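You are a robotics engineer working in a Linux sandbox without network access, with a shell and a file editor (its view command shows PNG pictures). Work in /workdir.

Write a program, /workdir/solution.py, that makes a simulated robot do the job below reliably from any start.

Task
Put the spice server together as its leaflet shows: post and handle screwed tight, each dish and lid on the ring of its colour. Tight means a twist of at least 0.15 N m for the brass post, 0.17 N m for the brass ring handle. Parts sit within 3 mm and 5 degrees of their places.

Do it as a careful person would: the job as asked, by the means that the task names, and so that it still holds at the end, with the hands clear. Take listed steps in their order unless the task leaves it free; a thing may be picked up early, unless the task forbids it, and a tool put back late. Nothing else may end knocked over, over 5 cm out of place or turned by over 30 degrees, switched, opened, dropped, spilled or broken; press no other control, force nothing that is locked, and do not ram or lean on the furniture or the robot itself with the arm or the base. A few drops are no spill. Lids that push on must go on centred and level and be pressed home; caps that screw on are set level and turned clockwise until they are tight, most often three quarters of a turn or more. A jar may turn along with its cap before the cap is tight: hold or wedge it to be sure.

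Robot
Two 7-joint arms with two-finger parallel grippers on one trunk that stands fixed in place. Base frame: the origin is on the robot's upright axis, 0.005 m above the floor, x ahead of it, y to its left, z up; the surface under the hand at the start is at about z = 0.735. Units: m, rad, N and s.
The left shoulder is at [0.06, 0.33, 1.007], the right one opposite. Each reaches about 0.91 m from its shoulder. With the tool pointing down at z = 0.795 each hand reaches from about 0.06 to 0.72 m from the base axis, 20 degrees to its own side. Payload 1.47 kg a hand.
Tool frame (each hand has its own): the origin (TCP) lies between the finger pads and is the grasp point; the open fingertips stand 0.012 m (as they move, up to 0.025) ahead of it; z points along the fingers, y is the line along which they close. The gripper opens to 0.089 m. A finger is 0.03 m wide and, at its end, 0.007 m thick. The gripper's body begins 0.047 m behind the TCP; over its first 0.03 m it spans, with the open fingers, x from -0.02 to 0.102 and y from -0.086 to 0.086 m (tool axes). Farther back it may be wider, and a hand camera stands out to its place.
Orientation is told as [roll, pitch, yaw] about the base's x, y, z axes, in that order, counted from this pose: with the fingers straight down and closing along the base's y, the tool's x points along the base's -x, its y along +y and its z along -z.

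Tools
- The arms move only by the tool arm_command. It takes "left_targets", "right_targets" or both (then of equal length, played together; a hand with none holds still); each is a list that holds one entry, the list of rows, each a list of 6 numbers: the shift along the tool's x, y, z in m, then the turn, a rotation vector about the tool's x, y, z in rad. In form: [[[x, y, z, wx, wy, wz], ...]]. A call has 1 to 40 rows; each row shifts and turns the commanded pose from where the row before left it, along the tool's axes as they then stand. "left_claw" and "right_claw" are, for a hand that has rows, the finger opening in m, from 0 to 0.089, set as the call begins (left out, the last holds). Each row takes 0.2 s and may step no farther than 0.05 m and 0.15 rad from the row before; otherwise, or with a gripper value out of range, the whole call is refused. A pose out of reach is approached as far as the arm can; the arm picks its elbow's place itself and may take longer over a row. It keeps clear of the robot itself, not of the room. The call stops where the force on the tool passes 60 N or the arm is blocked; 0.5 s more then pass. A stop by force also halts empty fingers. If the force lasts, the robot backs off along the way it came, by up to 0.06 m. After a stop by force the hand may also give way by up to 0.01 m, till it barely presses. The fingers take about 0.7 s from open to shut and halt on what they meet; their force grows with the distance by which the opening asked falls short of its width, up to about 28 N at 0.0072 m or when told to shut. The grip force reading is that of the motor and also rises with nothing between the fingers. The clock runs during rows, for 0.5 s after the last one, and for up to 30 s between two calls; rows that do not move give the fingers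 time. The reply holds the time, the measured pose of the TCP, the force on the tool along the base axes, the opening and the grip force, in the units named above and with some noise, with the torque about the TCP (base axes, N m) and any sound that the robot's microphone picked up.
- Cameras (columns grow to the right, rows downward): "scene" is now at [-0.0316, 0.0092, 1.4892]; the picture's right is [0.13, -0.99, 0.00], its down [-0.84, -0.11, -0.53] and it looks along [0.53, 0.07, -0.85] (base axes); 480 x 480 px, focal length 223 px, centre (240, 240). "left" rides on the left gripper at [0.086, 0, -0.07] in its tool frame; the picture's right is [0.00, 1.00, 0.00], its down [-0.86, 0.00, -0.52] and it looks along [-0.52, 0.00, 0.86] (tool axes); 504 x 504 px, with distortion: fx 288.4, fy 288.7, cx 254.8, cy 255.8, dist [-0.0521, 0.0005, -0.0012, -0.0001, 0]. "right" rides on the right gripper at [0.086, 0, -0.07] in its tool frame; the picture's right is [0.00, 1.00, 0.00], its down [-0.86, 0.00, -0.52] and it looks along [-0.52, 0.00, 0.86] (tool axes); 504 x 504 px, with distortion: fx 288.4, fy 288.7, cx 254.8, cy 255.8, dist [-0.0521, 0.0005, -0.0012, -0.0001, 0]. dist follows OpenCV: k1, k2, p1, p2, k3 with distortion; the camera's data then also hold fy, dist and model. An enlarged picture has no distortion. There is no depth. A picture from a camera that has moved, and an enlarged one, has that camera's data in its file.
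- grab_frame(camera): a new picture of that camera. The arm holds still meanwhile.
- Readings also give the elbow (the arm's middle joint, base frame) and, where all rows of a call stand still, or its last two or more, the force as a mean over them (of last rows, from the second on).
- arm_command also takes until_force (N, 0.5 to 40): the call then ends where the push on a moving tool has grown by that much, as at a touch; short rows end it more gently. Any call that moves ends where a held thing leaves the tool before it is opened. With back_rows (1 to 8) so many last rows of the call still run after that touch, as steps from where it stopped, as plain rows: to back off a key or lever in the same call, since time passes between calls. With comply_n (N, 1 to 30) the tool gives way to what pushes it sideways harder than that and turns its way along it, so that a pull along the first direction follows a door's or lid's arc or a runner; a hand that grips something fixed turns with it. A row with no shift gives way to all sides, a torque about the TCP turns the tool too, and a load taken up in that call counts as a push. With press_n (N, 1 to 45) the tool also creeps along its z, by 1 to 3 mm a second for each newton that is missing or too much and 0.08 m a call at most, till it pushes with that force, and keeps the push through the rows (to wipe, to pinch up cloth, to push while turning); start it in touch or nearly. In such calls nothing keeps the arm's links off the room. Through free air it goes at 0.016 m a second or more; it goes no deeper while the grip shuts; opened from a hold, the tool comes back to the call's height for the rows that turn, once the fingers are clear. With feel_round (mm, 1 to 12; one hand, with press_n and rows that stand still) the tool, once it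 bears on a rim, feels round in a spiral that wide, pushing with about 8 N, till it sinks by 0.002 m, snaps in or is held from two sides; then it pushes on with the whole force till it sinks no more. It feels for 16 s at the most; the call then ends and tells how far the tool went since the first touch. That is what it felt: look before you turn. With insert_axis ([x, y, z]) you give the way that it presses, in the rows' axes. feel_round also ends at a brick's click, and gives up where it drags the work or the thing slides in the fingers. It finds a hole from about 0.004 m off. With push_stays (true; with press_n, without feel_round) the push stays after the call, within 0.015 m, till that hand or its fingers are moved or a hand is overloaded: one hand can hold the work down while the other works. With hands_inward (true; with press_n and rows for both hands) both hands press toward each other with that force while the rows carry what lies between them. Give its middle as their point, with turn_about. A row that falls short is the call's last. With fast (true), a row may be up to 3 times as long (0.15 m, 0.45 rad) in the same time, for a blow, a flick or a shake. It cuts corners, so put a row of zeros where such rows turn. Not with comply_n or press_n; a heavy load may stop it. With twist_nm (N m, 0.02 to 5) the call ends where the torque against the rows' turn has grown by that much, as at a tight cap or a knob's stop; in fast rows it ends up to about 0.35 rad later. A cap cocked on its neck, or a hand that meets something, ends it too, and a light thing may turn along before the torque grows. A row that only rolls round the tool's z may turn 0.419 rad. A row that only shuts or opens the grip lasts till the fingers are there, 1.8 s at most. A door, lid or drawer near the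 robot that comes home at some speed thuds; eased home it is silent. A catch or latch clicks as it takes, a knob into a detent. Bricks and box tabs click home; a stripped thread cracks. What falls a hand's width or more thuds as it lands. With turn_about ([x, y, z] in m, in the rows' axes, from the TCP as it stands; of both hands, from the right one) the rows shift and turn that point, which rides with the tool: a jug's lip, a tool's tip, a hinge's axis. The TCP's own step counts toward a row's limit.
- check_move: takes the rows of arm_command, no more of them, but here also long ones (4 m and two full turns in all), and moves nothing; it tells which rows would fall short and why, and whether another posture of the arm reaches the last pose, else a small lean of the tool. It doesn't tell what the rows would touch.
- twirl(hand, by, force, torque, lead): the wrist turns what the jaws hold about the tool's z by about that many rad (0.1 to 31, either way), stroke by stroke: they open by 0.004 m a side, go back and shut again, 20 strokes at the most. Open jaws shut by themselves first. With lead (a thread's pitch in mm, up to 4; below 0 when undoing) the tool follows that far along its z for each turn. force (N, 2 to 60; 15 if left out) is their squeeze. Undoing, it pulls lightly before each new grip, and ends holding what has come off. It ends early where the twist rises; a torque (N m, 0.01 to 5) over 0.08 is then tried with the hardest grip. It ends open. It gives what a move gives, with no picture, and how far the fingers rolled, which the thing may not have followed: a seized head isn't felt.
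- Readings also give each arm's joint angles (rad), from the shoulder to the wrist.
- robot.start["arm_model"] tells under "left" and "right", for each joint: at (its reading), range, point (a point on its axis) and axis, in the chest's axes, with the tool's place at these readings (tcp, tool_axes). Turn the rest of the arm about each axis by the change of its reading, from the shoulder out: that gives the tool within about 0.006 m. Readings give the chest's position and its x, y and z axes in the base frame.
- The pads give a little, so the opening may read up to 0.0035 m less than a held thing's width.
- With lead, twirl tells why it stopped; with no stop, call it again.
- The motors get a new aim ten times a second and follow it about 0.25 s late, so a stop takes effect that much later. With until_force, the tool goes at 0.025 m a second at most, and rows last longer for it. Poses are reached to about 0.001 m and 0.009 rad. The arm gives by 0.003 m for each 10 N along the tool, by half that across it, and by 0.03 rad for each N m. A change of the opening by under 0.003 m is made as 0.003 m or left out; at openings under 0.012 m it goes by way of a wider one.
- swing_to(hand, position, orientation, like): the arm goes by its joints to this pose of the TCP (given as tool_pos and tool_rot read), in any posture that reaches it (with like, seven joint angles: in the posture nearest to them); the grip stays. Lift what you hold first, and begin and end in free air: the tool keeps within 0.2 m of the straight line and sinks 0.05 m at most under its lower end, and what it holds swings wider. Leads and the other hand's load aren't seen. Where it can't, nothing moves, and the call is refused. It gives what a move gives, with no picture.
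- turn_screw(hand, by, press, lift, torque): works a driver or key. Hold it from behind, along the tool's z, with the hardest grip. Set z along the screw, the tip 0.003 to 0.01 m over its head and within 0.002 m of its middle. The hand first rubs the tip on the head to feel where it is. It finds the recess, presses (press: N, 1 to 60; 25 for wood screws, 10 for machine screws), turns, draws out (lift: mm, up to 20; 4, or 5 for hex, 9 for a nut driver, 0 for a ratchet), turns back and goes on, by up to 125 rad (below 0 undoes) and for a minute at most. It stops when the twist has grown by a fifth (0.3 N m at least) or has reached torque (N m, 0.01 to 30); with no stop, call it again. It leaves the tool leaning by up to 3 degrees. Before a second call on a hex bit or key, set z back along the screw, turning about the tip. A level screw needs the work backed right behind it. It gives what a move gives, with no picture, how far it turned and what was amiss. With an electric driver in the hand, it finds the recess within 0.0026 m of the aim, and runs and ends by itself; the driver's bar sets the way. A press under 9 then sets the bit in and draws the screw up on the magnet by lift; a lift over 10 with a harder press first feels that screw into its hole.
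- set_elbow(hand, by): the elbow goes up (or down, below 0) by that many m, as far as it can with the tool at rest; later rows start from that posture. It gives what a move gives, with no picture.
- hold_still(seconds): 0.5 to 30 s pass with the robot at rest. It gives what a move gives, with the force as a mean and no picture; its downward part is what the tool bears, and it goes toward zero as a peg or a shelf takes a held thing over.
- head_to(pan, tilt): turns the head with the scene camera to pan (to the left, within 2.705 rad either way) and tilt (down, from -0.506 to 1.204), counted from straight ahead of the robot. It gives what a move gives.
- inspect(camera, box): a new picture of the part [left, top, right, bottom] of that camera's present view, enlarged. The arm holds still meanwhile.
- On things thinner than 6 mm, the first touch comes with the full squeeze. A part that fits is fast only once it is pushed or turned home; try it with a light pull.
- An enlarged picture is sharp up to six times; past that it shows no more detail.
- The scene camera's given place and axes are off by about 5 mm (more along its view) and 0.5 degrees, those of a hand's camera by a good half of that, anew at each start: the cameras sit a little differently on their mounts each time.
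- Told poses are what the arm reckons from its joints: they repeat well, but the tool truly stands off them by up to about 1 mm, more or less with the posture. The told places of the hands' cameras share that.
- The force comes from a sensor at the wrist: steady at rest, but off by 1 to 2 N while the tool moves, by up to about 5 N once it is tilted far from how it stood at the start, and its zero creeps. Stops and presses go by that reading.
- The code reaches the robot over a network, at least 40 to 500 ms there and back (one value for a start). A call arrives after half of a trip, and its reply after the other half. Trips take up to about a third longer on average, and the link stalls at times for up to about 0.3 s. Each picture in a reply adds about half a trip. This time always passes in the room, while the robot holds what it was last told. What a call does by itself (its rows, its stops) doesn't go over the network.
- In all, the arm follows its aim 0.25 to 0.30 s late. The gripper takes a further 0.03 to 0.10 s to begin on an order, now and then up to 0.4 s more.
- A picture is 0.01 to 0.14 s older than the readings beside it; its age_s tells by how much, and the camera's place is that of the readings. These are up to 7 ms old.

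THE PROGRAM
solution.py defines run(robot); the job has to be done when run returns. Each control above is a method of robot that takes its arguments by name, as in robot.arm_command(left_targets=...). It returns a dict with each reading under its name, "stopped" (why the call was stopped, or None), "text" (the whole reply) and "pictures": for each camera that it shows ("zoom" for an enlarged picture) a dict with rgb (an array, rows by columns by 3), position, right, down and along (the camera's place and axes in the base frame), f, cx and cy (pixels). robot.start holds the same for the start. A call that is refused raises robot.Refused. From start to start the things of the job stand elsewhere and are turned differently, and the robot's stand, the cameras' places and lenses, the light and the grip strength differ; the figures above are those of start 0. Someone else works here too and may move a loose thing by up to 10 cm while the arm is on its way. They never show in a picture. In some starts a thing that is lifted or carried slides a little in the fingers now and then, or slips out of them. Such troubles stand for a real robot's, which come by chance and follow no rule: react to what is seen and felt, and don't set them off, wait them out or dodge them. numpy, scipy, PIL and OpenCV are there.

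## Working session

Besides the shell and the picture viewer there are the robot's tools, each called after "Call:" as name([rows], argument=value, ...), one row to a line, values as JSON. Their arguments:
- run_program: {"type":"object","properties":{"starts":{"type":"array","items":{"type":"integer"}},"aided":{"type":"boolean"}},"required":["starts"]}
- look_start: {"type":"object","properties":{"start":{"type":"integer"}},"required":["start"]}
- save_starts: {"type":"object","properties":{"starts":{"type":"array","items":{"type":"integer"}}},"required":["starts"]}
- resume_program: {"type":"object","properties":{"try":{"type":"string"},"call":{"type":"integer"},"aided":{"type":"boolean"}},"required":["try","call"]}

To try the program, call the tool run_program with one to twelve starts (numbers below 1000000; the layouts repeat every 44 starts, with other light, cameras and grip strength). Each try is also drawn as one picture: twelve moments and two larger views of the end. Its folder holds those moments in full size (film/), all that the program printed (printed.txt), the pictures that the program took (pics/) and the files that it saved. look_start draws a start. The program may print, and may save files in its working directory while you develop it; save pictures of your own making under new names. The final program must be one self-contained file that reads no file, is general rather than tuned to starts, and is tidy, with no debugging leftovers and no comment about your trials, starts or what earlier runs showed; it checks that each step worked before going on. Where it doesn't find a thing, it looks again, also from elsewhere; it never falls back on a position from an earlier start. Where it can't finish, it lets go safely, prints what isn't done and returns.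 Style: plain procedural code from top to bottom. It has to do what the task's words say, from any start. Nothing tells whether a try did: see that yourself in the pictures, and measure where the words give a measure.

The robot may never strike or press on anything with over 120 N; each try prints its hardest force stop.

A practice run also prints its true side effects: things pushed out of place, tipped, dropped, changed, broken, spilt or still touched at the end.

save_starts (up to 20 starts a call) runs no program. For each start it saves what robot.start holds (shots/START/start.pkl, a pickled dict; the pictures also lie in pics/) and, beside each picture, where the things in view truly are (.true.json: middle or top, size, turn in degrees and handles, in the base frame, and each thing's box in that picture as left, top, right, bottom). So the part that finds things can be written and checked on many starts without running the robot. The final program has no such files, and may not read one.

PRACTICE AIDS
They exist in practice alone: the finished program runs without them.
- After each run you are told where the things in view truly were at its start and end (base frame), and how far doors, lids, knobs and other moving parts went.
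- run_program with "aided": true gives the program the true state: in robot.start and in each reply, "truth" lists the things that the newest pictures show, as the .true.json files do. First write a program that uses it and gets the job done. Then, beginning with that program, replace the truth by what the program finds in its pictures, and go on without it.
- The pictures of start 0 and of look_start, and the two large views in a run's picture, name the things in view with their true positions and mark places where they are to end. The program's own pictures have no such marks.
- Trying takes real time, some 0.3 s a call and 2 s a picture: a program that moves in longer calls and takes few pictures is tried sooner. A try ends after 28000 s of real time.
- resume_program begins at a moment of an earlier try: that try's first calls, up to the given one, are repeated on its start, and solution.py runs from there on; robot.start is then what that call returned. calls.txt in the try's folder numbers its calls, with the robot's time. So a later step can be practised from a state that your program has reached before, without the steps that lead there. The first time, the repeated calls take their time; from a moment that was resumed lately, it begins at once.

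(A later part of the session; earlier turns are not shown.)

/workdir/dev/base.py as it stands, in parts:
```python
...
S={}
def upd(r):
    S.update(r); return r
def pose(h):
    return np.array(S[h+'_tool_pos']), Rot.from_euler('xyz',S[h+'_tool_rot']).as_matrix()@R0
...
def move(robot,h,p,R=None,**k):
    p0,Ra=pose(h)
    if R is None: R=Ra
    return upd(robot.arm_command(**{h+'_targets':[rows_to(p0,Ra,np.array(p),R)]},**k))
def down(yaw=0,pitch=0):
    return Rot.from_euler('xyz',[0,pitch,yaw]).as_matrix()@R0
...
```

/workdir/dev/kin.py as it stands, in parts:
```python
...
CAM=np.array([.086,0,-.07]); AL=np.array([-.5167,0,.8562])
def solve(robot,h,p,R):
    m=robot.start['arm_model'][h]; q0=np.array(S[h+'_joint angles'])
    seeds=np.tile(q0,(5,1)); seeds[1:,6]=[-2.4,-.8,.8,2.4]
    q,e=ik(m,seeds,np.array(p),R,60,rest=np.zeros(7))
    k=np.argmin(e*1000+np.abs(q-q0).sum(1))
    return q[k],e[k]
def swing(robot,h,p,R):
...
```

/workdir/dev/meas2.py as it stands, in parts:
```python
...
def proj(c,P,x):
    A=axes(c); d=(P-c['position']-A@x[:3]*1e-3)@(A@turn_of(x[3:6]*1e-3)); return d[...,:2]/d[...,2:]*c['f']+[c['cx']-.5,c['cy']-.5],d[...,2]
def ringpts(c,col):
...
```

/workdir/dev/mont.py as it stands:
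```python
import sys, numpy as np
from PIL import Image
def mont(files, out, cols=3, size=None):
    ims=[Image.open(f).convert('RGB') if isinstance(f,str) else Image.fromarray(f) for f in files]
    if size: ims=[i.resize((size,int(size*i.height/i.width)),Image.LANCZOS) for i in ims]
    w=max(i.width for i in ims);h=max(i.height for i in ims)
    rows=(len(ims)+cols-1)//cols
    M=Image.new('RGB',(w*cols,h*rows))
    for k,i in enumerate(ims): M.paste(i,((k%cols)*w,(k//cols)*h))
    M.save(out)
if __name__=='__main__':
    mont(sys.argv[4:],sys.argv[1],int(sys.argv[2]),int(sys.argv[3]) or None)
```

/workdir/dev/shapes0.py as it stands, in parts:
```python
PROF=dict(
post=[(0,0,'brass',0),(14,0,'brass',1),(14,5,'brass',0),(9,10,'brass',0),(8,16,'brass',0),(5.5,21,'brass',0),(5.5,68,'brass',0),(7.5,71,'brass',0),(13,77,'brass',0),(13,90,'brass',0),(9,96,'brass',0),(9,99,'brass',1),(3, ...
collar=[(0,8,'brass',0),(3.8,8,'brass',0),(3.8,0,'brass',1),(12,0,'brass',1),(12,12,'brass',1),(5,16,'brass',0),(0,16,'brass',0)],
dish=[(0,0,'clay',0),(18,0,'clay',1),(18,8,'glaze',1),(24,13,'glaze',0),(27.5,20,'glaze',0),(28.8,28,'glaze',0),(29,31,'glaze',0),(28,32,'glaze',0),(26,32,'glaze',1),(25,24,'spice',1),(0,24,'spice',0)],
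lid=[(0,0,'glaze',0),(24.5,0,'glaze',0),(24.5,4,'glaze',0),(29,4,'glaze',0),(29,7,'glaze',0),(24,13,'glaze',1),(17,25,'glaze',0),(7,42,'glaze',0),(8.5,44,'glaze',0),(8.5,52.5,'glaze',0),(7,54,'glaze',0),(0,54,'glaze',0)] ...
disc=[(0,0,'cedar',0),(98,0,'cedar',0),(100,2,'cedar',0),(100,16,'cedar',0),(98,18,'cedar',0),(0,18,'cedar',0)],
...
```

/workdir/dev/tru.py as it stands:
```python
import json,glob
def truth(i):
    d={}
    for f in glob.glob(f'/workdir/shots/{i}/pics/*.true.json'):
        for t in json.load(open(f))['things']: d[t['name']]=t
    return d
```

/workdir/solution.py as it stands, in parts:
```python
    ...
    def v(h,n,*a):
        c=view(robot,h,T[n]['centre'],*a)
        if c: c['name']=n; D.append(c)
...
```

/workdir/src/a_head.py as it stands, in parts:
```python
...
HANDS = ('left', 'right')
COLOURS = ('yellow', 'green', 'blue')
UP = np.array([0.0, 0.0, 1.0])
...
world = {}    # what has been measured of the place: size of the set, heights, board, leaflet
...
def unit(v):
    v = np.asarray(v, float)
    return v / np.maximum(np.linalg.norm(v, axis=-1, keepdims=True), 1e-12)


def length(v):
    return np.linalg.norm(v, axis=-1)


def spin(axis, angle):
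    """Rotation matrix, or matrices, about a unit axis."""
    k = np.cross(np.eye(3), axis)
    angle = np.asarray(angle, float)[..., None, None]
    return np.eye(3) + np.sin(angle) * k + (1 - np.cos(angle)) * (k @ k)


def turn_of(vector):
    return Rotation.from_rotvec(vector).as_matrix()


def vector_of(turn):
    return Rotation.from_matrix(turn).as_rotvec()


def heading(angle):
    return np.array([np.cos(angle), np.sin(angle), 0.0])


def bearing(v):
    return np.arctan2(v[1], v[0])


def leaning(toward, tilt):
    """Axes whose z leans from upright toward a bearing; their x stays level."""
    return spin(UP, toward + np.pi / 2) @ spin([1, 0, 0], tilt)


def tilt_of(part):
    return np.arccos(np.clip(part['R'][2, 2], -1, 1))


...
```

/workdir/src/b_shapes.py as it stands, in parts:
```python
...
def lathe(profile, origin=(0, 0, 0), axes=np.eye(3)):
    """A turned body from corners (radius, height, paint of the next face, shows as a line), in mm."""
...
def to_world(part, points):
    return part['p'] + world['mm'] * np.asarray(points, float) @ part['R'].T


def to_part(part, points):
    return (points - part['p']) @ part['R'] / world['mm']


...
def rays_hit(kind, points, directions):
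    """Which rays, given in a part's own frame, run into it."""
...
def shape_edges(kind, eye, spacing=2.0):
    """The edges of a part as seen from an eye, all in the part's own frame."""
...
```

```bash
cd /workdir; cat > src/c_fit.py <<'E'
# ---------------------------------------------------------------- fitting shapes to pictures

# paint: hue and its tolerance in degrees, least saturation
PAINTS = {'yellow': (43, 16, 0.5), 'green': (140, 42, 0.27), 'blue': (222, 26, 0.32), 'brass': (39, 15, 0.5),
          'clay': (17, 13, 0.4), 'cedar': (18, 15, 0.35), 'paprika': (2, 14, 0.5), 'cumin': (38, 18, 0.35)}
SPICES = {'yellow': 'paprika', 'green': 'cumin', 'blue': 'white'}

mounts = {hand: np.zeros(6) for hand in HANDS + ('scene',)}    # shift and turn of each camera on its mount


def make_view(picture, camera, tool=None, width=None):
    """A picture with its camera's place, its colours, and which of its pixels the hand leaves free."""
    rgb = picture['rgb'].astype(np.float32) / 255
    axes = np.array([picture['right'], picture['down'], picture['along']]).T
    view = dict(camera=camera, told=np.array(picture['position'], float), axes=turn_of(vector_of(axes)),
                f=picture['f'], centre=np.array([picture['cx'], picture['cy']]) - 0.5, tool=tool,
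                lab=cv2.cvtColor(rgb, cv2.COLOR_RGB2LAB),
                hsv=cv2.cvtColor(cv2.GaussianBlur(rgb, (0, 0), 0.7), cv2.COLOR_RGB2HSV),
                free=np.zeros(rgb.shape[:2], np.uint8))
    view['free'][2:-2, 2:-2] = 1
    if tool is not None:
        for low, high in finger_boxes(width):
            box = np.stack(np.meshgrid(*zip(np.subtract(low, 0.002), np.add(high, 0.002))), -1).reshape(-1, 3)
            pixels, _ = project(view, tool[0] + box @ tool[1].T)
            cv2.fillConvexPoly(view['free'], cv2.convexHull(np.round(pixels).astype(np.int32)), 0)
    return view


def camera_of(view):
    mount = mounts[view['camera']]
    return view['told'] + view['axes'] @ mount[:3], view['axes'] @ turn_of(mount[3:])


def project(view, points):
    place, axes = camera_of(view)
    local = (points - place) @ axes
    depth = np.maximum(local[..., 2], 0.005)
    return local[..., :2] / depth[..., None] * view['f'] + view['centre'], depth


def on_level(view, pixels, height):
    """Where the sight lines through these pixels meet a level plane."""
    place, axes = camera_of(view)
    flat = (np.asarray(pixels, float) - view['centre']) / view['f']
    ray = flat @ axes[:, :2].T + axes[:, 2]
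    return place + ray * ((height - place[2]) / np.minimum(ray[..., 2:], -0.02))


def pixels_at(image, pixels):
    at = np.clip(pixels + 0.5, 0, np.array(image.shape[1::-1]) - 1).astype(int)
    return image[at[..., 1], at[..., 0]]


def paint_match(hsv, paint):
    """How well colours match a paint, from 0 to 1."""
    if paint == 'white':
        return np.clip((0.4 - hsv[..., 1]) / 0.1, 0, 1)
    hue, tolerance, least = PAINTS[paint]
    off = abs((hsv[..., 0] - hue + 180) % 360 - 180) / tolerance
    return (np.clip(2.5 - 2 * off, 0, 1) * np.clip(0.5 + (hsv[..., 1] - least) / 0.16, 0, 1)
            * np.clip(hsv[..., 2] * 20 - 0.6, 0, 1))


def paints_match(view, part, pixels, paints):
    """How well each row of pixels shows the paint that the part has there."""
    hsv = pixels_at(view['hsv'], pixels)
    match = np.zeros(pixels.shape[:-1])
    for paint in np.unique(paints):
        own = {'glaze': part.get('colour'), 'spice': SPICES.get(part.get('colour'))}.get(paint, paint)
        match[paints == paint] = paint_match(hsv[paints == paint], own)
    return match


def edges_in_view(part, view, spacing, others=(), slip=0.0):
    """A part's edge points with their pixels and the pixel direction across them."""
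    place, axes = camera_of(view)
    edges = shape_edges(part['kind'], to_part(part, place), spacing)
    point = to_world(part, edges['point'])
    pixel, depth = project(view, point + slip)
    normal = unit(project(view, point + slip + 1e-4 * edges['across'] @ part['R'].T)[0] - pixel)
    slant = np.sum(normal * (pixel - view['centre']), 1) / view['f']
    edges.update(at=point, pixel=pixel, normal=normal, density=view['f'] / depth,
                 gradient=normal @ axes[:, :2].T - slant[:, None] * axes[:, 2])
    seen = pixels_at(view['free'], pixel) > 0
    for other in others:
        sight = unit(place - point)
        seen &= ~rays_hit(other['kind'], to_part(other, point + 0.001 * sight), sight @ other['R'])
    return {key: value[seen] for key, value in edges.items()}, max(1, edges['outer'].sum())


def find_edges(view, part, edges, reach):
    """Searches across each model edge for the picture's edge: its offset in m and a weight."""
    density = np.median(edges['density'])
    step = max(reach * density / 10, 0.3)
    gap = max(1, round(1.0 / step))
    inset = max(2, round(max(1.3, 0.0007 * density) / step))
    steps = np.arange(-10 - max(gap, inset), 11 + max(gap, inset))
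    line = edges['pixel'][:, None] + edges['normal'][:, None] * (steps * step)[:, None]
    smooth = cv2.GaussianBlur(view['lab'], (0, 0), max(0.6, 0.5 * step))
    colour = cv2.remap(smooth, line.astype(np.float32), None, cv2.INTER_LINEAR, borderMode=cv2.BORDER_REPLICATE)
    at = np.flatnonzero(abs(steps) <= 10)
    strength = length((colour[:, at + gap] - colour[:, at - gap]) * [0.6, 1, 1])
    match = paints_match(view, part, line, edges['paint'])
    belongs = np.where(edges['outer'][:, None], (0.15 + match[:, at - inset]) * (1 - 0.6 * match[:, at + inset]), 0.5)
    before, here, after = strength[:, :-2], strength[:, 1:-1], strength[:, 2:]
    weight = (here >= before) * (here >= after) * here ** 2 / (here ** 2 + 12) * belongs[:, 1:-1]
    weight *= pixels_at(view['free'], line[:, at[1:-1]])
    best = np.arange(len(line)), np.argmax(weight * here ** 0.3 * np.exp(-(np.arange(-9, 10) / 11) ** 2), 1)
    fine = (after[best] - before[best]) / np.maximum(2 * (2 * here[best] - before[best] - after[best]), 1e-6)
    return (best[1] - 9 + np.clip(fine, -0.5, 0.5)) * step / edges['density'], weight[best]


def fit(part, views, reaches=(6, 4, 3, 2, 1.4, 1, 1), others=(), level=False, resize=False, calibrate=False):
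    """Moves a part until its edges lie on those in the views. Its 'score' is the share of them that do.

    The set's size and the cameras' mounts can be fitted along with it.
    """
    part = dict(part)
    slips = np.zeros((len(views), 3))
    spacing = 3.0 if part['kind'] == 'stand' else 1.6
    for reach in np.array(reaches) * 1e-3:
        pivot = middle_of(part)
        rows, offsets, weights, shares = [], [], [], []
        for k, view in enumerate(views):
            edges, total = edges_in_view(part, view, spacing, others, slips[k])
            if edges['outer'].sum() < 0.2 * total:
                continue
            offset, weight = find_edges(view, part, edges, reach)
            blur = 0.0002 + 0.4 / edges['density']
            good = (abs(offset) < 1.6 * blur) * np.minimum(1, weight / 0.25)
            shares.append((good[edges['outer']].sum() / total, edges['outer'].sum() / total))
            place, axes = camera_of(view)
            gradient, arm = edges['gradient'], edges['at'] - pivot
            row = np.zeros((len(offset), 19 + slips.size))
            row[:, :7] = np.column_stack([gradient, np.cross(arm, gradient), np.sum(arm * gradient, 1)])
            if view['camera'] in HANDS:
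                i = 7 + 6 * HANDS.index(view['camera'])
                row[:, i:i + 6] = -np.hstack([gradient @ axes, np.cross(edges['at'] - place, gradient) @ axes])
            row[:, 19 + 3 * k:22 + 3 * k] = gradient
            rows.append(row)
            offsets.append(offset)
            weights.append(weight * (edges['outer'] | (reach < 0.0025)) / (2.5 * blur) ** 2)
        if not rows:
            return dict(part, score=0.0, seen=0.0)
        rows, offsets, weights = map(np.concatenate, (rows, offsets, weights))
        tilt = 1e-7 if level else 0.1
        mount = [0.003] * 3 + [0.006] * 3 if calibrate else [1e-8] * 6
        stiffness = np.array([0.01] * 3 + [tilt, tilt, 0.1, 0.03 if resize else 1e-8] + mount * 2
                             + [0.0003] * slips.size) ** -2.0
        present = np.concatenate([np.zeros(7), *(calibrate * mounts[hand] for hand in HANDS), slips.ravel()])
        change = np.zeros(len(present))
        for width in (0.8, 0.5, 0.35, 0.3):
            trust = weights / (1 + ((offsets - rows @ change) / (width * max(reach, 0.0013))) ** 2) ** 2
            change = np.linalg.solve((rows.T * trust) @ rows + np.diag(stiffness),
                                     (rows.T * trust) @ offsets - stiffness * present)
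        turn = turn_of(change[3:6])
        part['p'] = pivot + change[:3] + turn @ (part['p'] - pivot) * (1 + change[6])
        part['R'] = turn @ part['R']
        slips += change[19:].reshape(-1, 3)
        if resize:
            world['mm'] *= 1 + change[6]
        if calibrate:
            for hand, shift in zip(HANDS, change[7:19].reshape(2, 6)):
                mounts[hand] += shift
    good, seen = np.sum(shares, 0)
    return dict(part, score=good / seen, seen=seen, slips=slips)


def middle_of(part):
    return to_world(part, [0, 0, HEIGHTS[part['kind']] / 2])


E
cat > dev/common.py <<'E'
from mont import *
np.set_printoptions(precision=2,suppress=True,linewidth=150)
def overlay(v,ps,k=2,others=()):
    im=(cv2.cvtColor(v['lab'],cv2.COLOR_LAB2RGB).clip(0,1)**.8*255).astype('u1')
    im[v['free']==0]=im[v['free']==0]//2+np.array([50,0,50],'u1')
    im=cv2.resize(im,None,fx=k,fy=k,interpolation=cv2.INTER_CUBIC)
    for p in ps:
        e,_=edges_in_view(p,v,1.6,others,p.get('slip',0))
        for u,o in zip(e['pixel'],e['outer']): cv2.circle(im,tuple((((u+.5)*k-.5)*16).astype(int).tolist()),12,(255,0,255) if o else (0,255,255),-1,cv2.LINE_AA,4)
    return im
E
cat > dev/meas3.py <<'E'
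import pickle,sys,copy
exec(''.join(open(f).read() for f in ['../src/a_head.py','../src/b_shapes.py','../src/c_fit.py','shapes0.py','common.py']))
HEIGHTS=dict(stand=34,post=107,handle=51,dish=32,lid=54)
G=dict(ringR=64.,tz=32.,tR=16.2,tr=3.1)
def build():
    global SHAPES
    rc=lambda c:[(a,b,c,d) for a,b,_,d in PROF['ring']]
    SHAPES=dict(post=[lathe(PROF['post'])],dish=[lathe(PROF['dish'])],lid=[lathe(PROF['lid'])],
      handle=[lathe(PROF['collar']),lathe([(G['tR']+G['tr']*np.cos(a),G['tr']*np.sin(a),'brass',0) for a in np.linspace(0,2*np.pi,13)],(0,0,G['tz']),spin([1,0,0],np.pi/2))],
      stand=[lathe(PROF['disc']),lathe(PROF['stud'])]+[lathe(rc(c),G['ringR']*heading(a)) for c,a in zip(COLOURS,np.radians([0,-120,120]))])
def finger_boxes(w): return [((-.015,s*w/2 if s>0 else -w/2-.016,-.05),(.015,w/2+.016 if s>0 else -w/2,.013)) for s in (1,-1)]
build()
D=pickle.load(open('views.pkl','rb')); mounts['r0']=np.zeros(6)
V=[make_view(c,c['hand'],c.get('tool'),c.get('width')) for c in D]
world['mm']=.000925
if __name__=='__main__':
    y=on_level(V[0],[231*504/330,118*504/330],.78); c=np.array([.506,.144,.7545])
    st=dict(kind='stand',p=c,R=spin(UP,bearing(y-c)))
    import time; t=time.time()
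    st=fit(st,V[:7],(10,6,4,3,2,2,1.4),level=True,resize=True,calibrate=True); print(time.time()-t)
    print(st['p']*1e3,st['score'],world['mm'],mounts['left']*1e3,st['slips']*1e3)
    st=fit(st,V[:8],(3,2,1.4),level=True)
    mont([overlay(V[i],[dict(st,slip=st['slips'][i])]) for i in (3,6,7,5)],'m.png',2)
E
cd dev; python3 meas3.py
```

```text
0.483203649520874
[506.08 143.31 756.37] 0.8380200347383948 0.0009202852124671218 [ 0.97  0.83  1.94 -1.16 -1.13  2.26] [[ 0.11  0.07  0.17]
 [-0.03 -0.15 -0.11]
 [-0.1   0.03 -0.03]
 [ 0.06  0.01 -0.11]
 [ 0.07  0.04 -0.01]
 [ 0.05 -0.09  0.14]
 [-0.16  0.09 -0.04]]
```

View /workdir/dev/m.png

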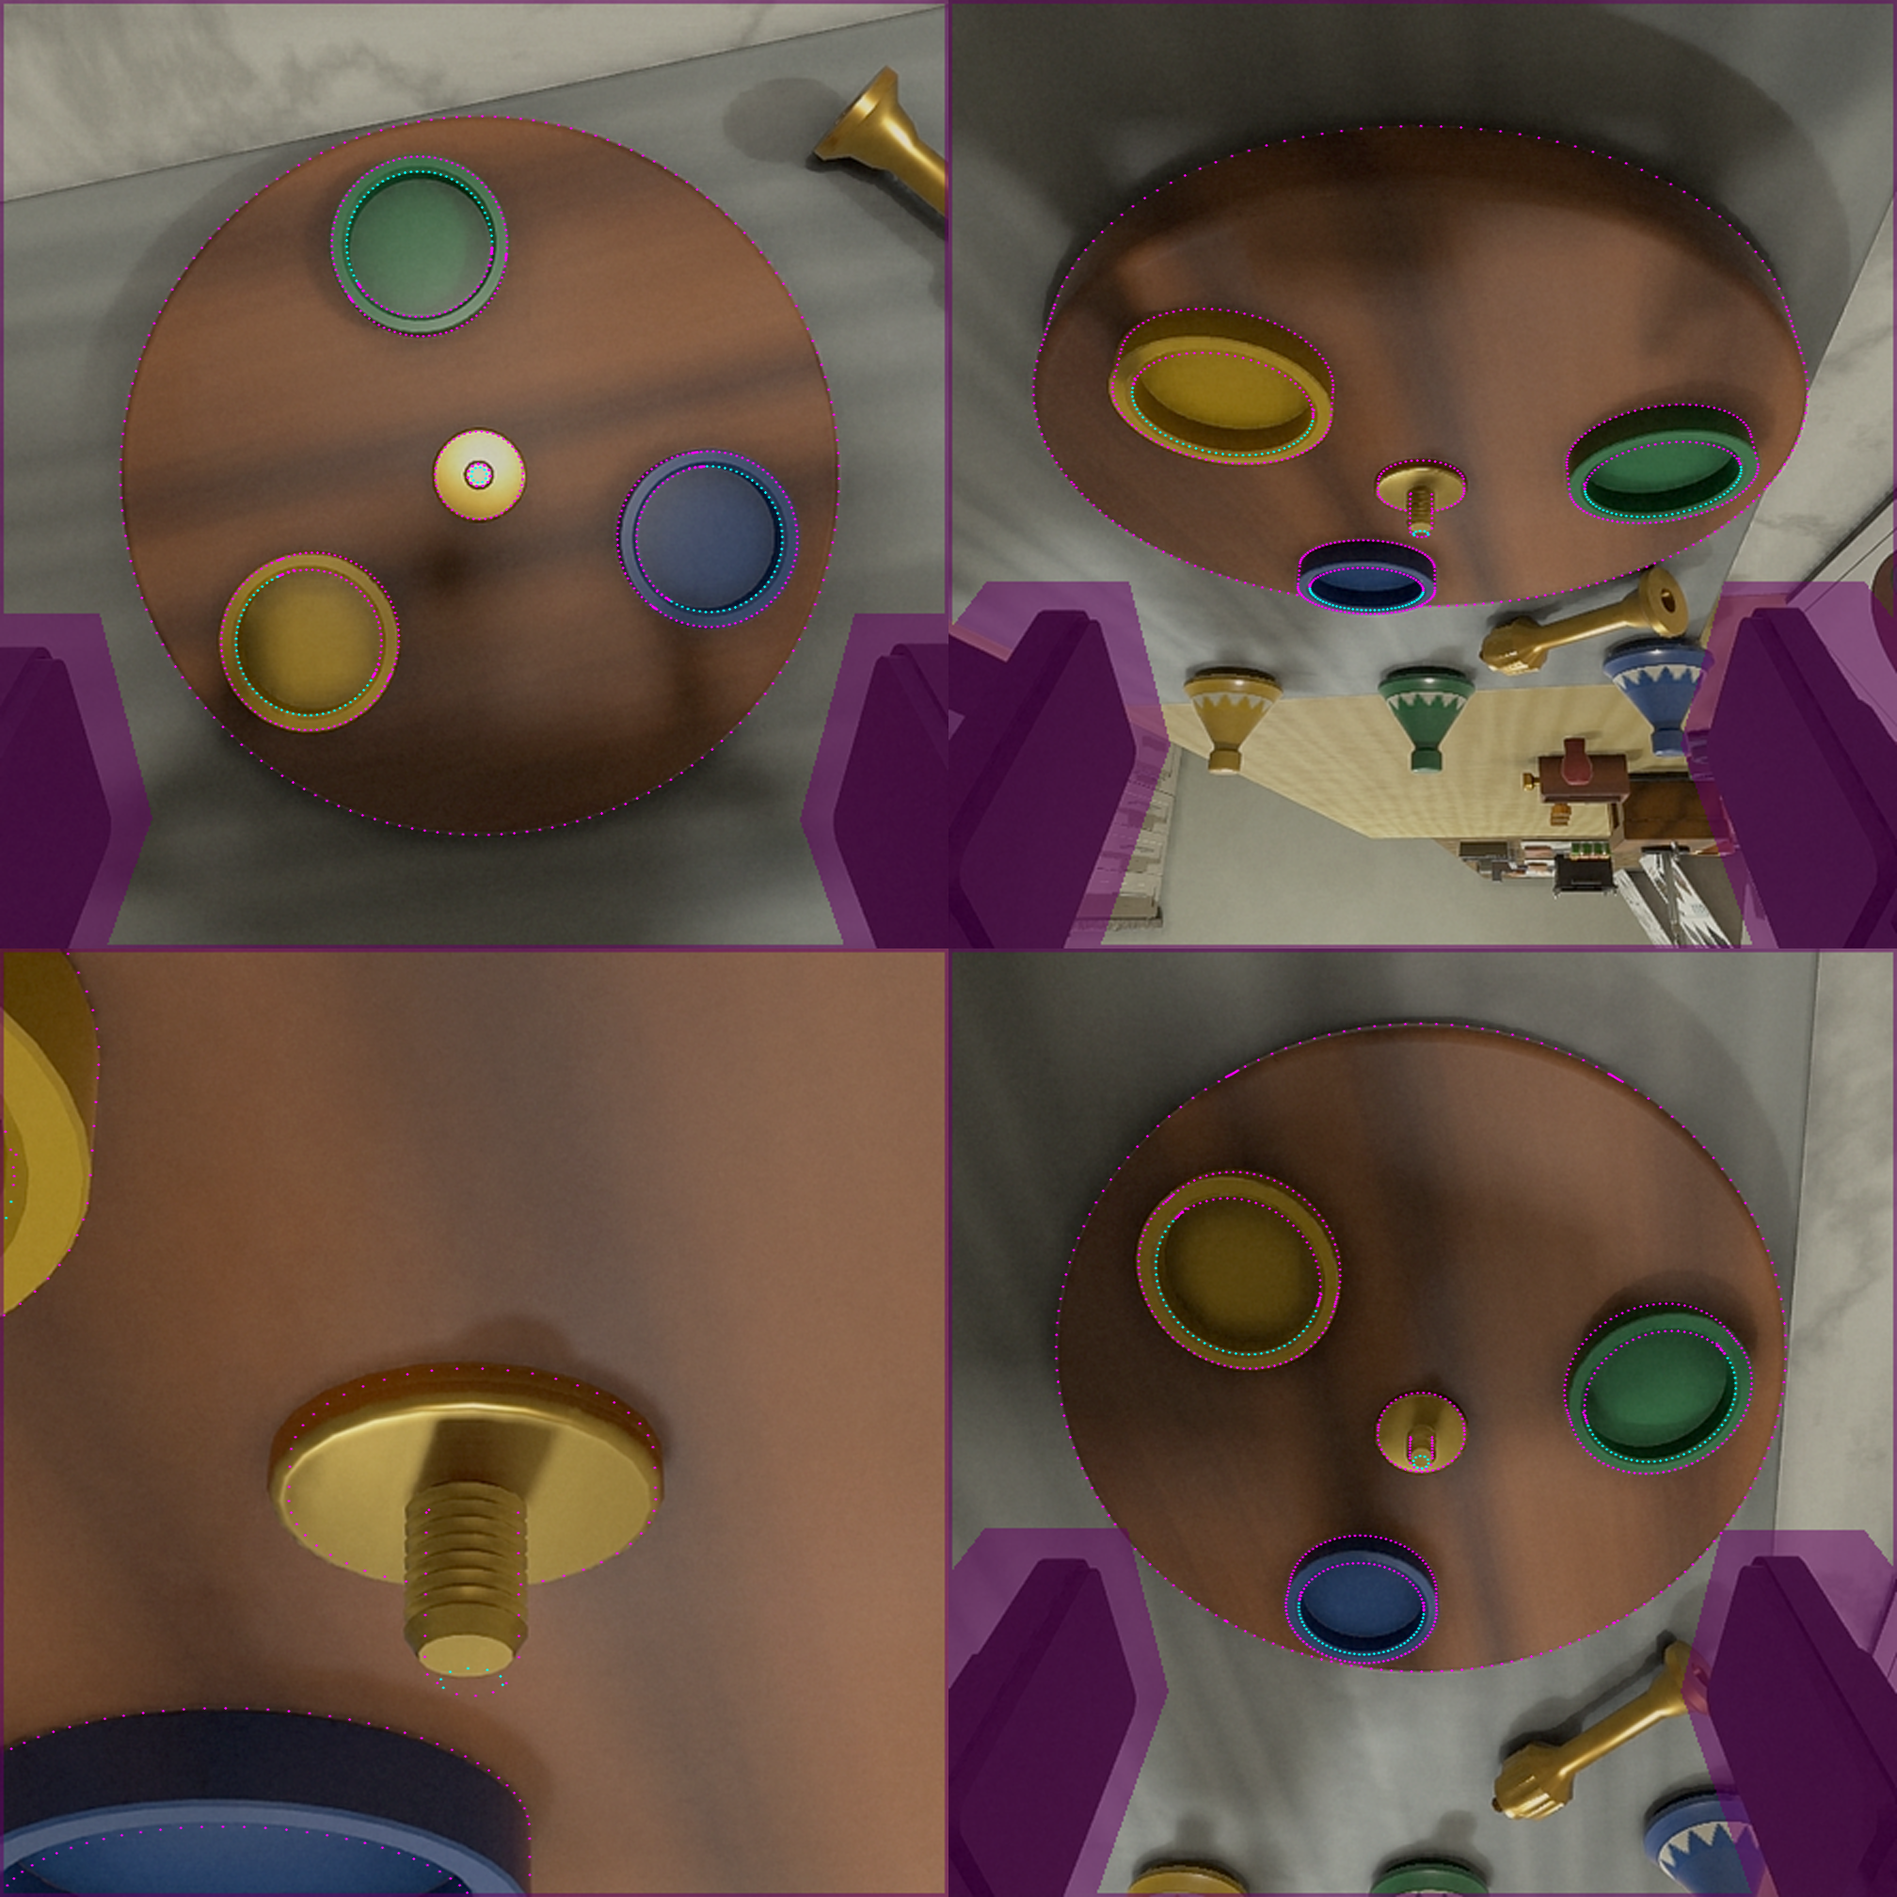

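```bash
cd /workdir/dev; python3 -c "
from tru import *
import numpy as np
for n in ['round cedar stand','blue salt dish','small blue cone lid','brass post','brass ring handle']:
    print(n,np.mean([np.array(truth(i)[n]['size'])/truth(i)['round cedar stand']['size'][0]*200 for i in range(44)],0).round(2))"
python3 - <<'E'
s=open('shapes0.py').read()
import re
s=re.sub(r"disc=.*","disc=[(0,0,'cedar',0),(97,0,'cedar',0),(100,3,'cedar',0),(100,17,'cedar',0),(97,20,'cedar',0),(0,20,'cedar',0)],",s)
s=re.sub(r"stud=.*","stud=[(0,20,'brass',0),(13,20,'brass',1),(13,22,'brass',0),(12,23,'brass',1),(3.8,23,'brass',0),(3.8,32.5,'brass',0),(2.8,34,'brass',1),(0,34,'brass',0)],",s)
s=re.sub(r"ring=.*","ring=[(0,20,'glaze',0),(23.5,20,'glaze',1),(23.5,28,'glaze',1),(21.3,28,'glaze',0),(19.3,26.3,'glaze',1),(19.3,20.5,'glaze',1),(0,20.5,'glaze',0)],",s)
open('shapes0.py','w').write(s)
E
cat > meas4.py <<'E'
__name__='x'
exec(open('meas3.py').read())
def refine(groups,names,fixed={}):
    # joint step over the corners and one shift per view
    idx={};n=0
    for nm in dict.fromkeys(names):
        if nm: idx[nm]=n; n+=2*len(PROF[nm])
    A=[];b=[];W=[];nv=sum(len(g[1]) for g in groups);k=0
    for gi,(part,views) in enumerate(groups):
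        for v,sl in zip(views,part['slips']):
            e,_=edges_in_view(part,v,.8,(),sl); off,w=find_edges(v,part,e,.0012)
            L=to_part(part,e['at']); g=e['gradient']@part['R']
            row=np.zeros((len(L),n+3*nv+3*len(groups)+4)); best=np.full(len(L),.05)
            for body,nm in zip(SHAPES[part['kind']],names):
                l=(L-body['origin'])@body['axes']; rz=np.c_[np.hypot(l[:,0],l[:,1]),l[:,2]]; gl=g@body['axes']
                grz=np.c_[(gl[:,:2]*l[:,:2]).sum(1)/rz[:,0].clip(1e-6),gl[:,2]]
                for i,(a,c) in enumerate(zip(body['corners'],body['corners'][1:])):
                    t=np.clip((rz-a)@(c-a)/((c-a)@(c-a)),0,1); d=length(rz-a-t[:,None]*(c-a)); m=d<best; best[m]=-1
                    if nm:
                        j=idx[nm]+2*i; row[m,j:j+2]=grz[m]*(1-t[m,None]); row[m,j+2:j+4]=grz[m]*t[m,None]
                        if nm=='ring': row[m,-1]=g[m]@unit(body['origin'])
                    else:
                        row[m,-4]=g[m,2]; row[m,-3]=grz[m,0]; row[m,-2]=(grz[m]*unit(rz[m]-[G['tR'],0])).sum(1)
            row[:,n+3*k:n+3*k+3]=g; k+=1; row[:,n+3*nv+3*gi:n+3*nv+3*gi+3]=g
            A.append(row);b.append(off/world['mm']);W.append(w)
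    A,b,W=map(np.concatenate,(A,b,W)); st=np.r_[np.full(n,1.),np.full(3*nv,10.),np.full(3*len(groups),.1),[1.]*4]
    for nm,l in fixed.items():
        for i,c in l: st[idx[nm]+2*i+c]=1e9
    x=np.zeros(A.shape[1])
    for i in range(5):
        t=W/(1+((b-A@x)/.5)**2)**2; x=np.linalg.solve((A.T*t)@A+np.diag(st),(A.T*t)@b)
    for nm,j in idx.items():
        P=[[a+x[j+2*i]*(a>0),z+x[j+2*i+1],c,d] for i,(a,z,c,d) in enumerate(PROF[nm])]; P[0][1]=P[1][1]; P[-1][1]=P[-2][1]; PROF[nm]=P
    for kk,d in zip(['tz','tR','tr','ringR'],x[-4:]): G[kk]+=d
    build()
def show(*ns):
    for n in ns: print(n,[(round(float(a),1),round(float(b),1)) for a,b,_,_ in PROF[n]])
y=on_level(V[0],[231*504/330,118*504/330],.78); c=np.array([.506,.144,.7545])
st=dict(kind='stand',p=c,R=spin(UP,bearing(y-c)))
st=fit(st,V[:7],(10,6,4,3,2,2,1.4),level=True,resize=True,calibrate=True)
for it in range(5):
    refine([(st,V[:7])],['disc','stud','ring','ring','ring'],dict(disc=[(3,0)],ring=[(1,1)]))
    st=fit(st,V[:7],(2,1.4,1),level=True,resize=True,calibrate=True)
print(st['p']*1e3,st['score'],world['mm'],mounts['left']*1e3,np.abs(st['slips']).max()*1e3); show('disc','stud','ring')
ims=[]
a=np.array([600,45.4,765.7])*1e-3;b=np.array([531.7,-29.3,767.8])*1e-3
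po=dict(kind='post',p=a,R=leaning(bearing(b-a),1.59))
ha=dict(kind='handle',p=np.array([.3119,.055,.766]),R=leaning(bearing([-34,-29.6]),1.83))
di=dict(kind='dish',colour='yellow',p=np.array([.32,.241,.7545]),R=np.eye(3))
d2=dict(kind='dish',colour='blue',p=np.array([.3,.391,.743]),R=np.eye(3))
li=dict(kind='lid',colour='green',p=np.array([.504,-.107,.7545]),R=np.eye(3))
def other(kind,col,p,v):
    e=v['told']; return dict(kind=kind,colour=col,p=e+(np.array(p)-e)*world['mm']/.001075,R=np.eye(3))
li=fit(li,V[22:26],level=True,calibrate=True)
for gs,names,fx in [([(po,V[8:12])],['post'],dict(post=[(1,1)])),([(ha,V[12:16])],['collar',None],dict(collar=[(3,1)])),
   ([(di,V[19:22]),(d2,V[16:19]),(other('dish','yellow',[.373,.148,.746],V[32]),[V[32]])],['dish'],dict(dish=[(7,1)])),
   ([(li,V[22:26]),(other('lid','green',[.447,-.18,.746],V[31]),[V[31]])],['lid'],dict(lid=[(10,1)]))]:
    for it in range(8):
        gs=[(fit(p,v,(6,4,3,2,1.4,1,1) if it==0 else (1.4,1),level=p['kind'] in('dish','lid'),calibrate=p['kind']=='lid' and len(v)>1 and False),v) for p,v in gs]
        if it<7: refine(gs,names,fx)
    show(names[0]); print([(middle_of(p)*1e3,np.degrees(tilt_of(p)),p['score']) for p,v in gs])
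    ims+=[overlay(gs[0][1][-1],[dict(gs[0][0],slip=gs[0][0]['slips'][-1])],1),overlay(gs[-1][1][0],[dict(gs[-1][0],slip=gs[-1][0]['slips'][0])],1)]
print(G)
mont(ims,'m.png',4)
E
python3 meas4.py
```

```text
round cedar stand [200.   200.    34.04]
blue salt dish [57.92 57.92 32.03]
small blue cone lid [57.92 57.92 53.98]
brass post [ 27.99  27.99 107.01]
brass ring handle [39.77 24.03 50.93]
[506.06 143.31 754.76] 0.9062987377134715 0.0009195304567678057 [ 0.94  1.    1.83 -0.89 -1.05  2.53] 0.21314028588175268
disc [(0.0, 0.0), (97.0, 0.0), (100.0, 3.7), (100.0, 17.9), (98.9, 19.3), (0.0, 19.3)]
stud [(0.0, 22.1), (12.7, 22.1), (12.7, 22.4), (12.7, 22.5), (4.0, 23.2), (4.0, 32.4), (3.0, 33.9), (0.0, 33.9)]
ring [(0.0, 20.0), (23.8, 20.0), (24.0, 27.6), (20.7, 27.9), (19.5, 26.6), (19.4, 20.0), (0.0, 20.0)]
post [(0.0, -0.0), (14.2, -0.0), (14.2, 3.9), (9.1, 9.2), (7.5, 15.9), (5.4, 20.6), (5.5, 66.9), (7.5, 70.6), (13.3, 77.2), (13.2, 90.4), (9.1, 96.8), (9.0, 99.9), (2.5, 98.9), (2.9, 106.9), (2.2, 108.7), (0.0, 108.7)]
[(array([564.54,   7.61, 765.41]), np.float64(90.73303170492807), np.float64(0.9536424298803867))]
collar [(0.0, 8.0), (3.6, 8.0), (4.2, -0.1), (12.0, 0.0), (12.3, 10.8), (6.0, 15.3), (0.0, 15.3)]
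[(array([294.1 ,  39.97, 759.86]), np.float64(105.1414785127744), np.float64(0.9711955515883928))]
dish [(0.0, 0.5), (19.4, 0.5), (18.4, 8.3), (23.8, 12.6), (27.5, 18.5), (29.2, 29.5), (29.6, 30.8), (28.6, 32.0), (26.0, 31.0), (26.0, 20.8), (0.0, 20.8)]
[(array([320.22, 241.66, 767.64]), np.float64(2.2588727439225506e-06), np.float64(0.7516018977562701)), (array([300.8 , 391.11, 755.86]), np.float64(1.9090959104164224e-06), np.float64(0.7478722024579216)), (array([346.6 , 147.34, 779.88]), np.float64(1.9090959104164224e-06), np.float64(0.8121146598026104))]
lid [(0.0, 0.7), (24.5, 0.7), (24.5, 4.0), (26.6, 2.5), (29.0, 8.9), (24.0, 15.0), (15.9, 24.4), (6.0, 40.9), (8.9, 44.0), (8.8, 53.0), (7.5, 54.0), (0.0, 54.0)]
[(array([ 504.37, -106.97,  779.71]), np.float64(0.0), np.float64(0.8781994402485223)), (array([ 417.  , -180.21,  792.76]), np.float64(2.699869328381916e-06), np.float64(0.7607916333808178))]
{'ringR': np.float64(64.16904770148035), 'tz': np.float64(31.508979845025817), 'tR': np.float64(16.090723431917976), 'tr': np.float64(2.9908103929793435)}
```

View /workdir/dev/m.png

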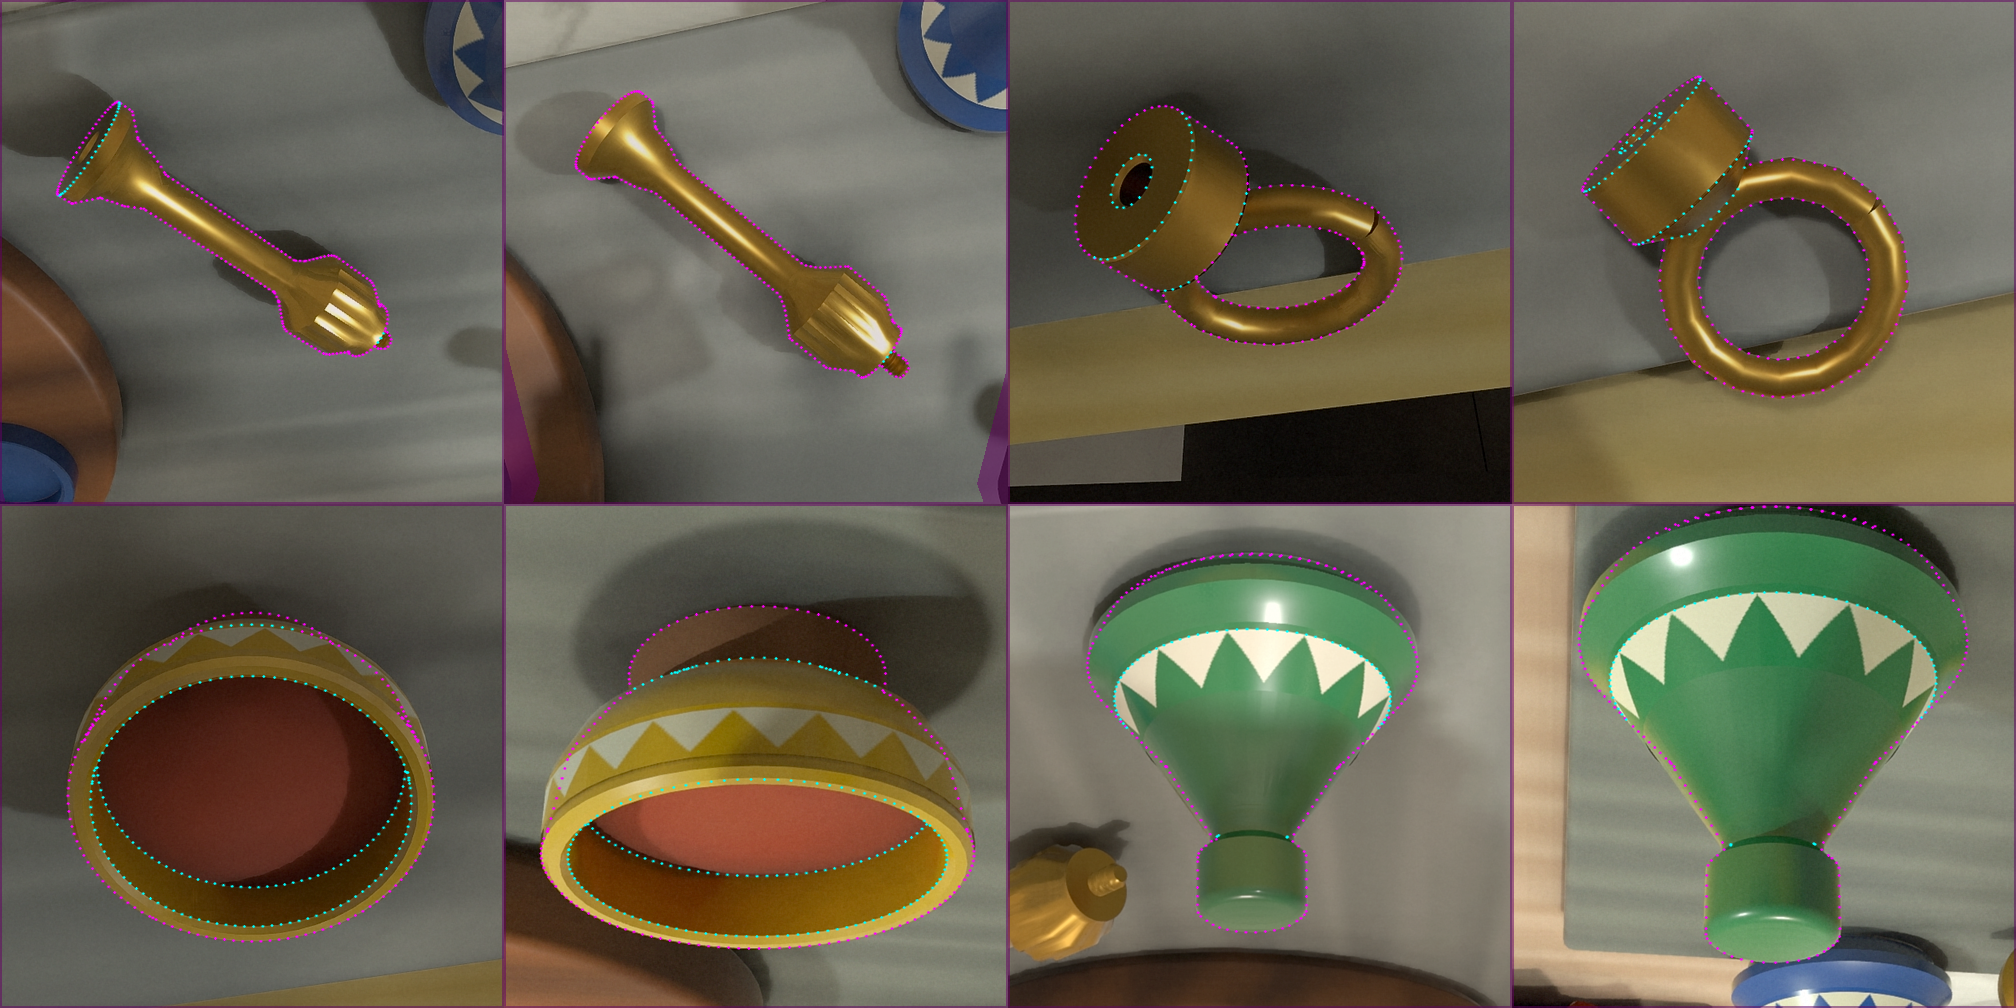

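```bash
cd /workdir
cat dev/base.py dev/kin.py > solution.py; cat >> solution.py <<'E'
D=[]
def snap(robot,h,P=None,r=.05):
    p,R=pose(h); box=[0,0,504,504]
    if P is not None:
        l=R.T@(np.array(P)-p)-CAM; z=l@AL; u=254+288*l[1]/z; v=255+288*(l@[-.8562,0,-.5167])/z; w=max(42,288*r/z); u,v=np.clip([u,v],w,504-w); box=[int(u-w),int(v-w),int(u+w),int(v+w)]
    c=robot.inspect(camera=h,box=box)['pictures']['zoom']
    o='left' if h=='right' else 'right'
    c.update(tool=pose(h),hand=h,width=S[h+'_width'],other=pose(o),ow=S[o+'_width'],oq=S[o+'_joint angles']); D.append(c); pickle.dump(D,open('views.pkl','wb'))
def rep(tag,h,r):
    t=[l for l in r['text'].split('\n') if not l.startswith(('left','right','chest','head','time'))]
    print(tag,r['time_s'],r[h+'_tool_pos'],r[h+'_tool_rot'],'F',r[h+'_contact_force'],'T',r[h+'_wrist_torque'],'w',r[h+'_width'],r[h+'_grasp_force'],t)
def claw(robot,h,w): rep('claw',h,upd(robot.arm_command(**{h+'_targets':[[[0]*6]],h+'_claw':w})))
def frame(z,x):
    z=np.array(z,float);z/=np.linalg.norm(z);x=np.array(x,float);x-=z*(x@z);x/=np.linalg.norm(x); return np.array([x,np.cross(z,x),z]).T
def run(robot):
    upd(robot.start)
    # the right camera looks level along +y at the left hand
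    R=down(np.pi/2,-1.02); swing(robot,'right',np.array([.42,-.15,1.06])-R@CAM,R)
    for yaw in (np.pi,np.pi/2):
        swing(robot,'left',np.array([.42,.25,1.0]),down(yaw)); snap(robot,'right',[.42,.25,1.1],.16)
        snap(robot,'right',[.42,.25,1.03],.075)
    for w in (.058,.025):
        claw(robot,'left',w); snap(robot,'right',[.42,.25,1.05],.09)
    claw(robot,'left',.089)
    s=1.075e-3; zb=.7462
    stud=np.array([.528,.043,zb+34*s])
    R=down(-np.pi/2,-.8); swing(robot,'left',np.array([.45,.33,.90])-R@CAM,R)
    a=np.array([np.cos(np.radians(174)),np.sin(np.radians(174)),0]); c=np.array([.543,-.098,.7607])
    g=c+a*(83.5-53.5)*s; t=np.radians(30)
    R=frame(-a*np.sin(t)+[0,0,-np.cos(t)],-a); p=g-R[:,2]*.015
    claw(robot,'right',.05)
    swing(robot,'right',p+[0,0,.1],R)
    rep('down','right',move(robot,'right',p+[0,0,.01],R))
    rep('down','right',move(robot,'right',p,R,until_force=5))
    claw(robot,'right',0)
    rep('lift','right',move(robot,'right',p+[0,0,.17],R)); rep('hold','right',upd(robot.hold_still(seconds=1))); snap(robot,'right')
    Q=Rot.from_rotvec([0,0,-1.2]).as_matrix()@Rot.from_rotvec(np.cross(a,[0,0,1])*np.pi/2).as_matrix()
    R2=Q@R; p2=stud+[0,0,83.5*s]-R2[:,2]*.015
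    swing(robot,'right',p2+[0,0,.05],R2)
    rep('over','right',move(robot,'right',p2+[0,0,.004],R2))
    snap(robot,'right'); snap(robot,'left',stud+[0,0,.04],.09)
    print([t for t in robot.grab_frame(camera='left')['truth'] if 'post' in t['name']])
E
```

```text
(no output)
```

Call:
run_program(starts=[0], aided=true)

```text
start 0: the program ran to its end; ended at 37 s after 26 calls; force stops 0; side effects: server post is still touched; picture: runs/008_start0/film.png
truly, at the start (base frame, m): round cedar stand middle [0.528, 0.043, 0.765], turned -99.0 degrees; blue salt dish middle [0.509, 0.277, 0.763], turned 26.0 degrees; small blue cone lid middle [0.62, -0.16, 0.775], turned -164.0 degrees; green cumin dish middle [0.597, 0.214, 0.763], turned -57.0 degrees; small green cone lid middle [0.447, -0.18, 0.775], turned 95.0 degrees; yellow paprika dish middle [0.373, 0.148, 0.763], turned 136.0 degrees; small yellow cone lid middle [0.313, -0.145, 0.775], turned 108.0 degrees; brass post middle [0.543, -0.098, 0.761], turned 174.0 degrees; brass ring handle middle [0.662, 0.08, 0.749], turned -99.0 degrees; grey wooden board middle [0.483, 0.049, 0.741], turned -99.0 degrees; red napkin middle [0.7, -0.302, 0.759], its own corners [[0.76, -0.218, 0.736], [0.682, -0.27, 0.735], [0.669, -0.412, 0.735], [0.759, -0.271, 0.735]], 17% lying open; crank knob middle [0.548, -0.456, 0.751], turned -99.0 degrees
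truly, at the end (base frame, m): round cedar stand middle [0.528, 0.043, 0.765], turned -99.0 degrees; blue salt dish middle [0.509, 0.277, 0.763], turned 26.0 degrees; small blue cone lid middle [0.621, -0.16, 0.775], turned -164.0 degrees; green cumin dish middle [0.597, 0.214, 0.763], turned -57.0 degrees; small green cone lid middle [0.447, -0.18, 0.775], turned 95.0 degrees; yellow paprika dish middle [0.373, 0.148, 0.763], turned 136.0 degrees; small yellow cone lid middle [0.313, -0.145, 0.775], turned 108.0 degrees; brass post middle [0.522, 0.053, 0.841], turned -113.0 degrees; brass ring handle middle [0.662, 0.08, 0.749], turned -99.0 degrees; grey wooden board middle [0.484, 0.049, 0.741], turned -99.0 degrees; spice server leaflet middle [0.815, 0.045, 0.867], turned -98.0 degrees; red napkin middle [0.7, -0.302, 0.759], its own corners [[0.76, -0.218, 0.736], [0.682, -0.27, 0.735], [0.669, -0.412, 0.735], [0.759, -0.271, 0.735]], 17% lying open
swing 5.2s [ 0.49 -0.35 -0.17  2.31  1.08  1.08  1.38] [ 0.01 -0.   -0.01  0.    0.   -0.    0.  ] [-0.2 -0.2 -0.3] 0.006 None
swing 4.0s [ 0.23 -0.36 -0.01  2.31 -0.    1.2   0.22] [-0.   -0.    0.    0.    0.   -0.   -0.01] [0.  0.5 0.2] 0.005 None
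swing 3.2s [ 0.22 -0.36 -0.    2.31 -0.    1.2  -1.35] [ 0.01  0.   -0.01 -0.   -0.    0.    0.  ] [ 0.1 -0.2  0.4] 0.004 None
claw 14.0 [0.42, 0.2498, 1.0004] [0.002, 0.001, 1.574] F [0.0, 0.0, 0.0] T [0.0, 0.01, 0.0] w 0.0579 0.2 []
claw 15.3 [0.42, 0.2498, 1.0004] [0.002, 0.001, 1.574] F [-0.1, 0.1, 0.0] T [-0.01, -0.02, 0.0] w 0.0248 0.1 []
claw 17.0 [0.42, 0.2498, 1.0004] [0.002, 0.001, 1.574] F [-0.1, 0.1, 0.0] T [-0.02, -0.02, 0.0] w 0.0888 0.1 []
swing 3.5s [-0.09 -0.07 -0.02  2.41  0.91  1.12  0.91] [ 0.06  0.   -0.06 -0.   -0.    0.    0.  ] [-0.5  0.5 -0.6] 0.005 None
claw 21.7 [0.4197, -0.0455, 1.0963] [0.001, -1.023, 1.567] F [-0.1, 0.0, 0.2] T [-0.02, 0.0, -0.01] w 0.0499 0.0 []
swing 3.2s [ 0.55  0.07 -0.03  2.38 -0.88  0.39  1.41] [-0.05  0.    0.05 -0.    0.    0.   -0.  ] [-0.3  0.  -0.1] 0.004 None
down 26.1 [0.5035, -0.0949, 0.784] [-0.002, 0.525, 3.035] F [0.1, -0.1, 0.3] T [-0.01, 0.02, 0.01] w 0.0499 0.0 []
down 27.2 [0.5041, -0.0942, 0.7834] [-0.002, 0.523, 3.034] F [-0.7, -1.2, 1.0] T [-0.02, 0.0, 0.0] w 0.0496 0.0 ["stopped in row 1 (right hand): the force on the tool changed by as much as was asked; the commanded pose now lies on the row's line, as far along as the tool got"]
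claw 28.6 [0.5036, -0.0929, 0.7847] [-0.005, 0.525, 3.035] F [-0.4, 1.5, 2.6] T [0.03, 0.08, -0.01] w 0.0275 28.1 []
lift 30.2 [0.5026, -0.0944, 0.9421] [0.0, 0.525, 3.037] F [0.0, 0.2, -2.0] T [-0.02, 0.05, -0.01] w 0.0275 27.7 []
hold 31.8 [0.5037, -0.0942, 0.9425] [0.0, 0.525, 3.037] F [0.0, 0.1, -1.9] T [-0.02, 0.05, -0.01] w 0.0275 28.4 []
swing 3.4s [0.23 0.45 0.12 1.82 1.15 1.17 0.99] [-0.02  0.    0.02  0.   -0.01 -0.    0.  ] [-0.  -0.4 -0.1] 0.002 None
over 36.3 [0.531, 0.0313, 0.8835] [0.0, -1.049, 1.838] F [0.0, 0.1, -1.6] T [-0.07, -0.02, 0.01] w 0.0275 28.1 []
[{'name': 'brass post', 'centre': [0.522, 0.053, 0.841], 'size': [0.03, 0.03, 0.115], 'yaw': -113.0, 'tilt': 4, 'foot_top_z': [0.782, 0.9]}]
```

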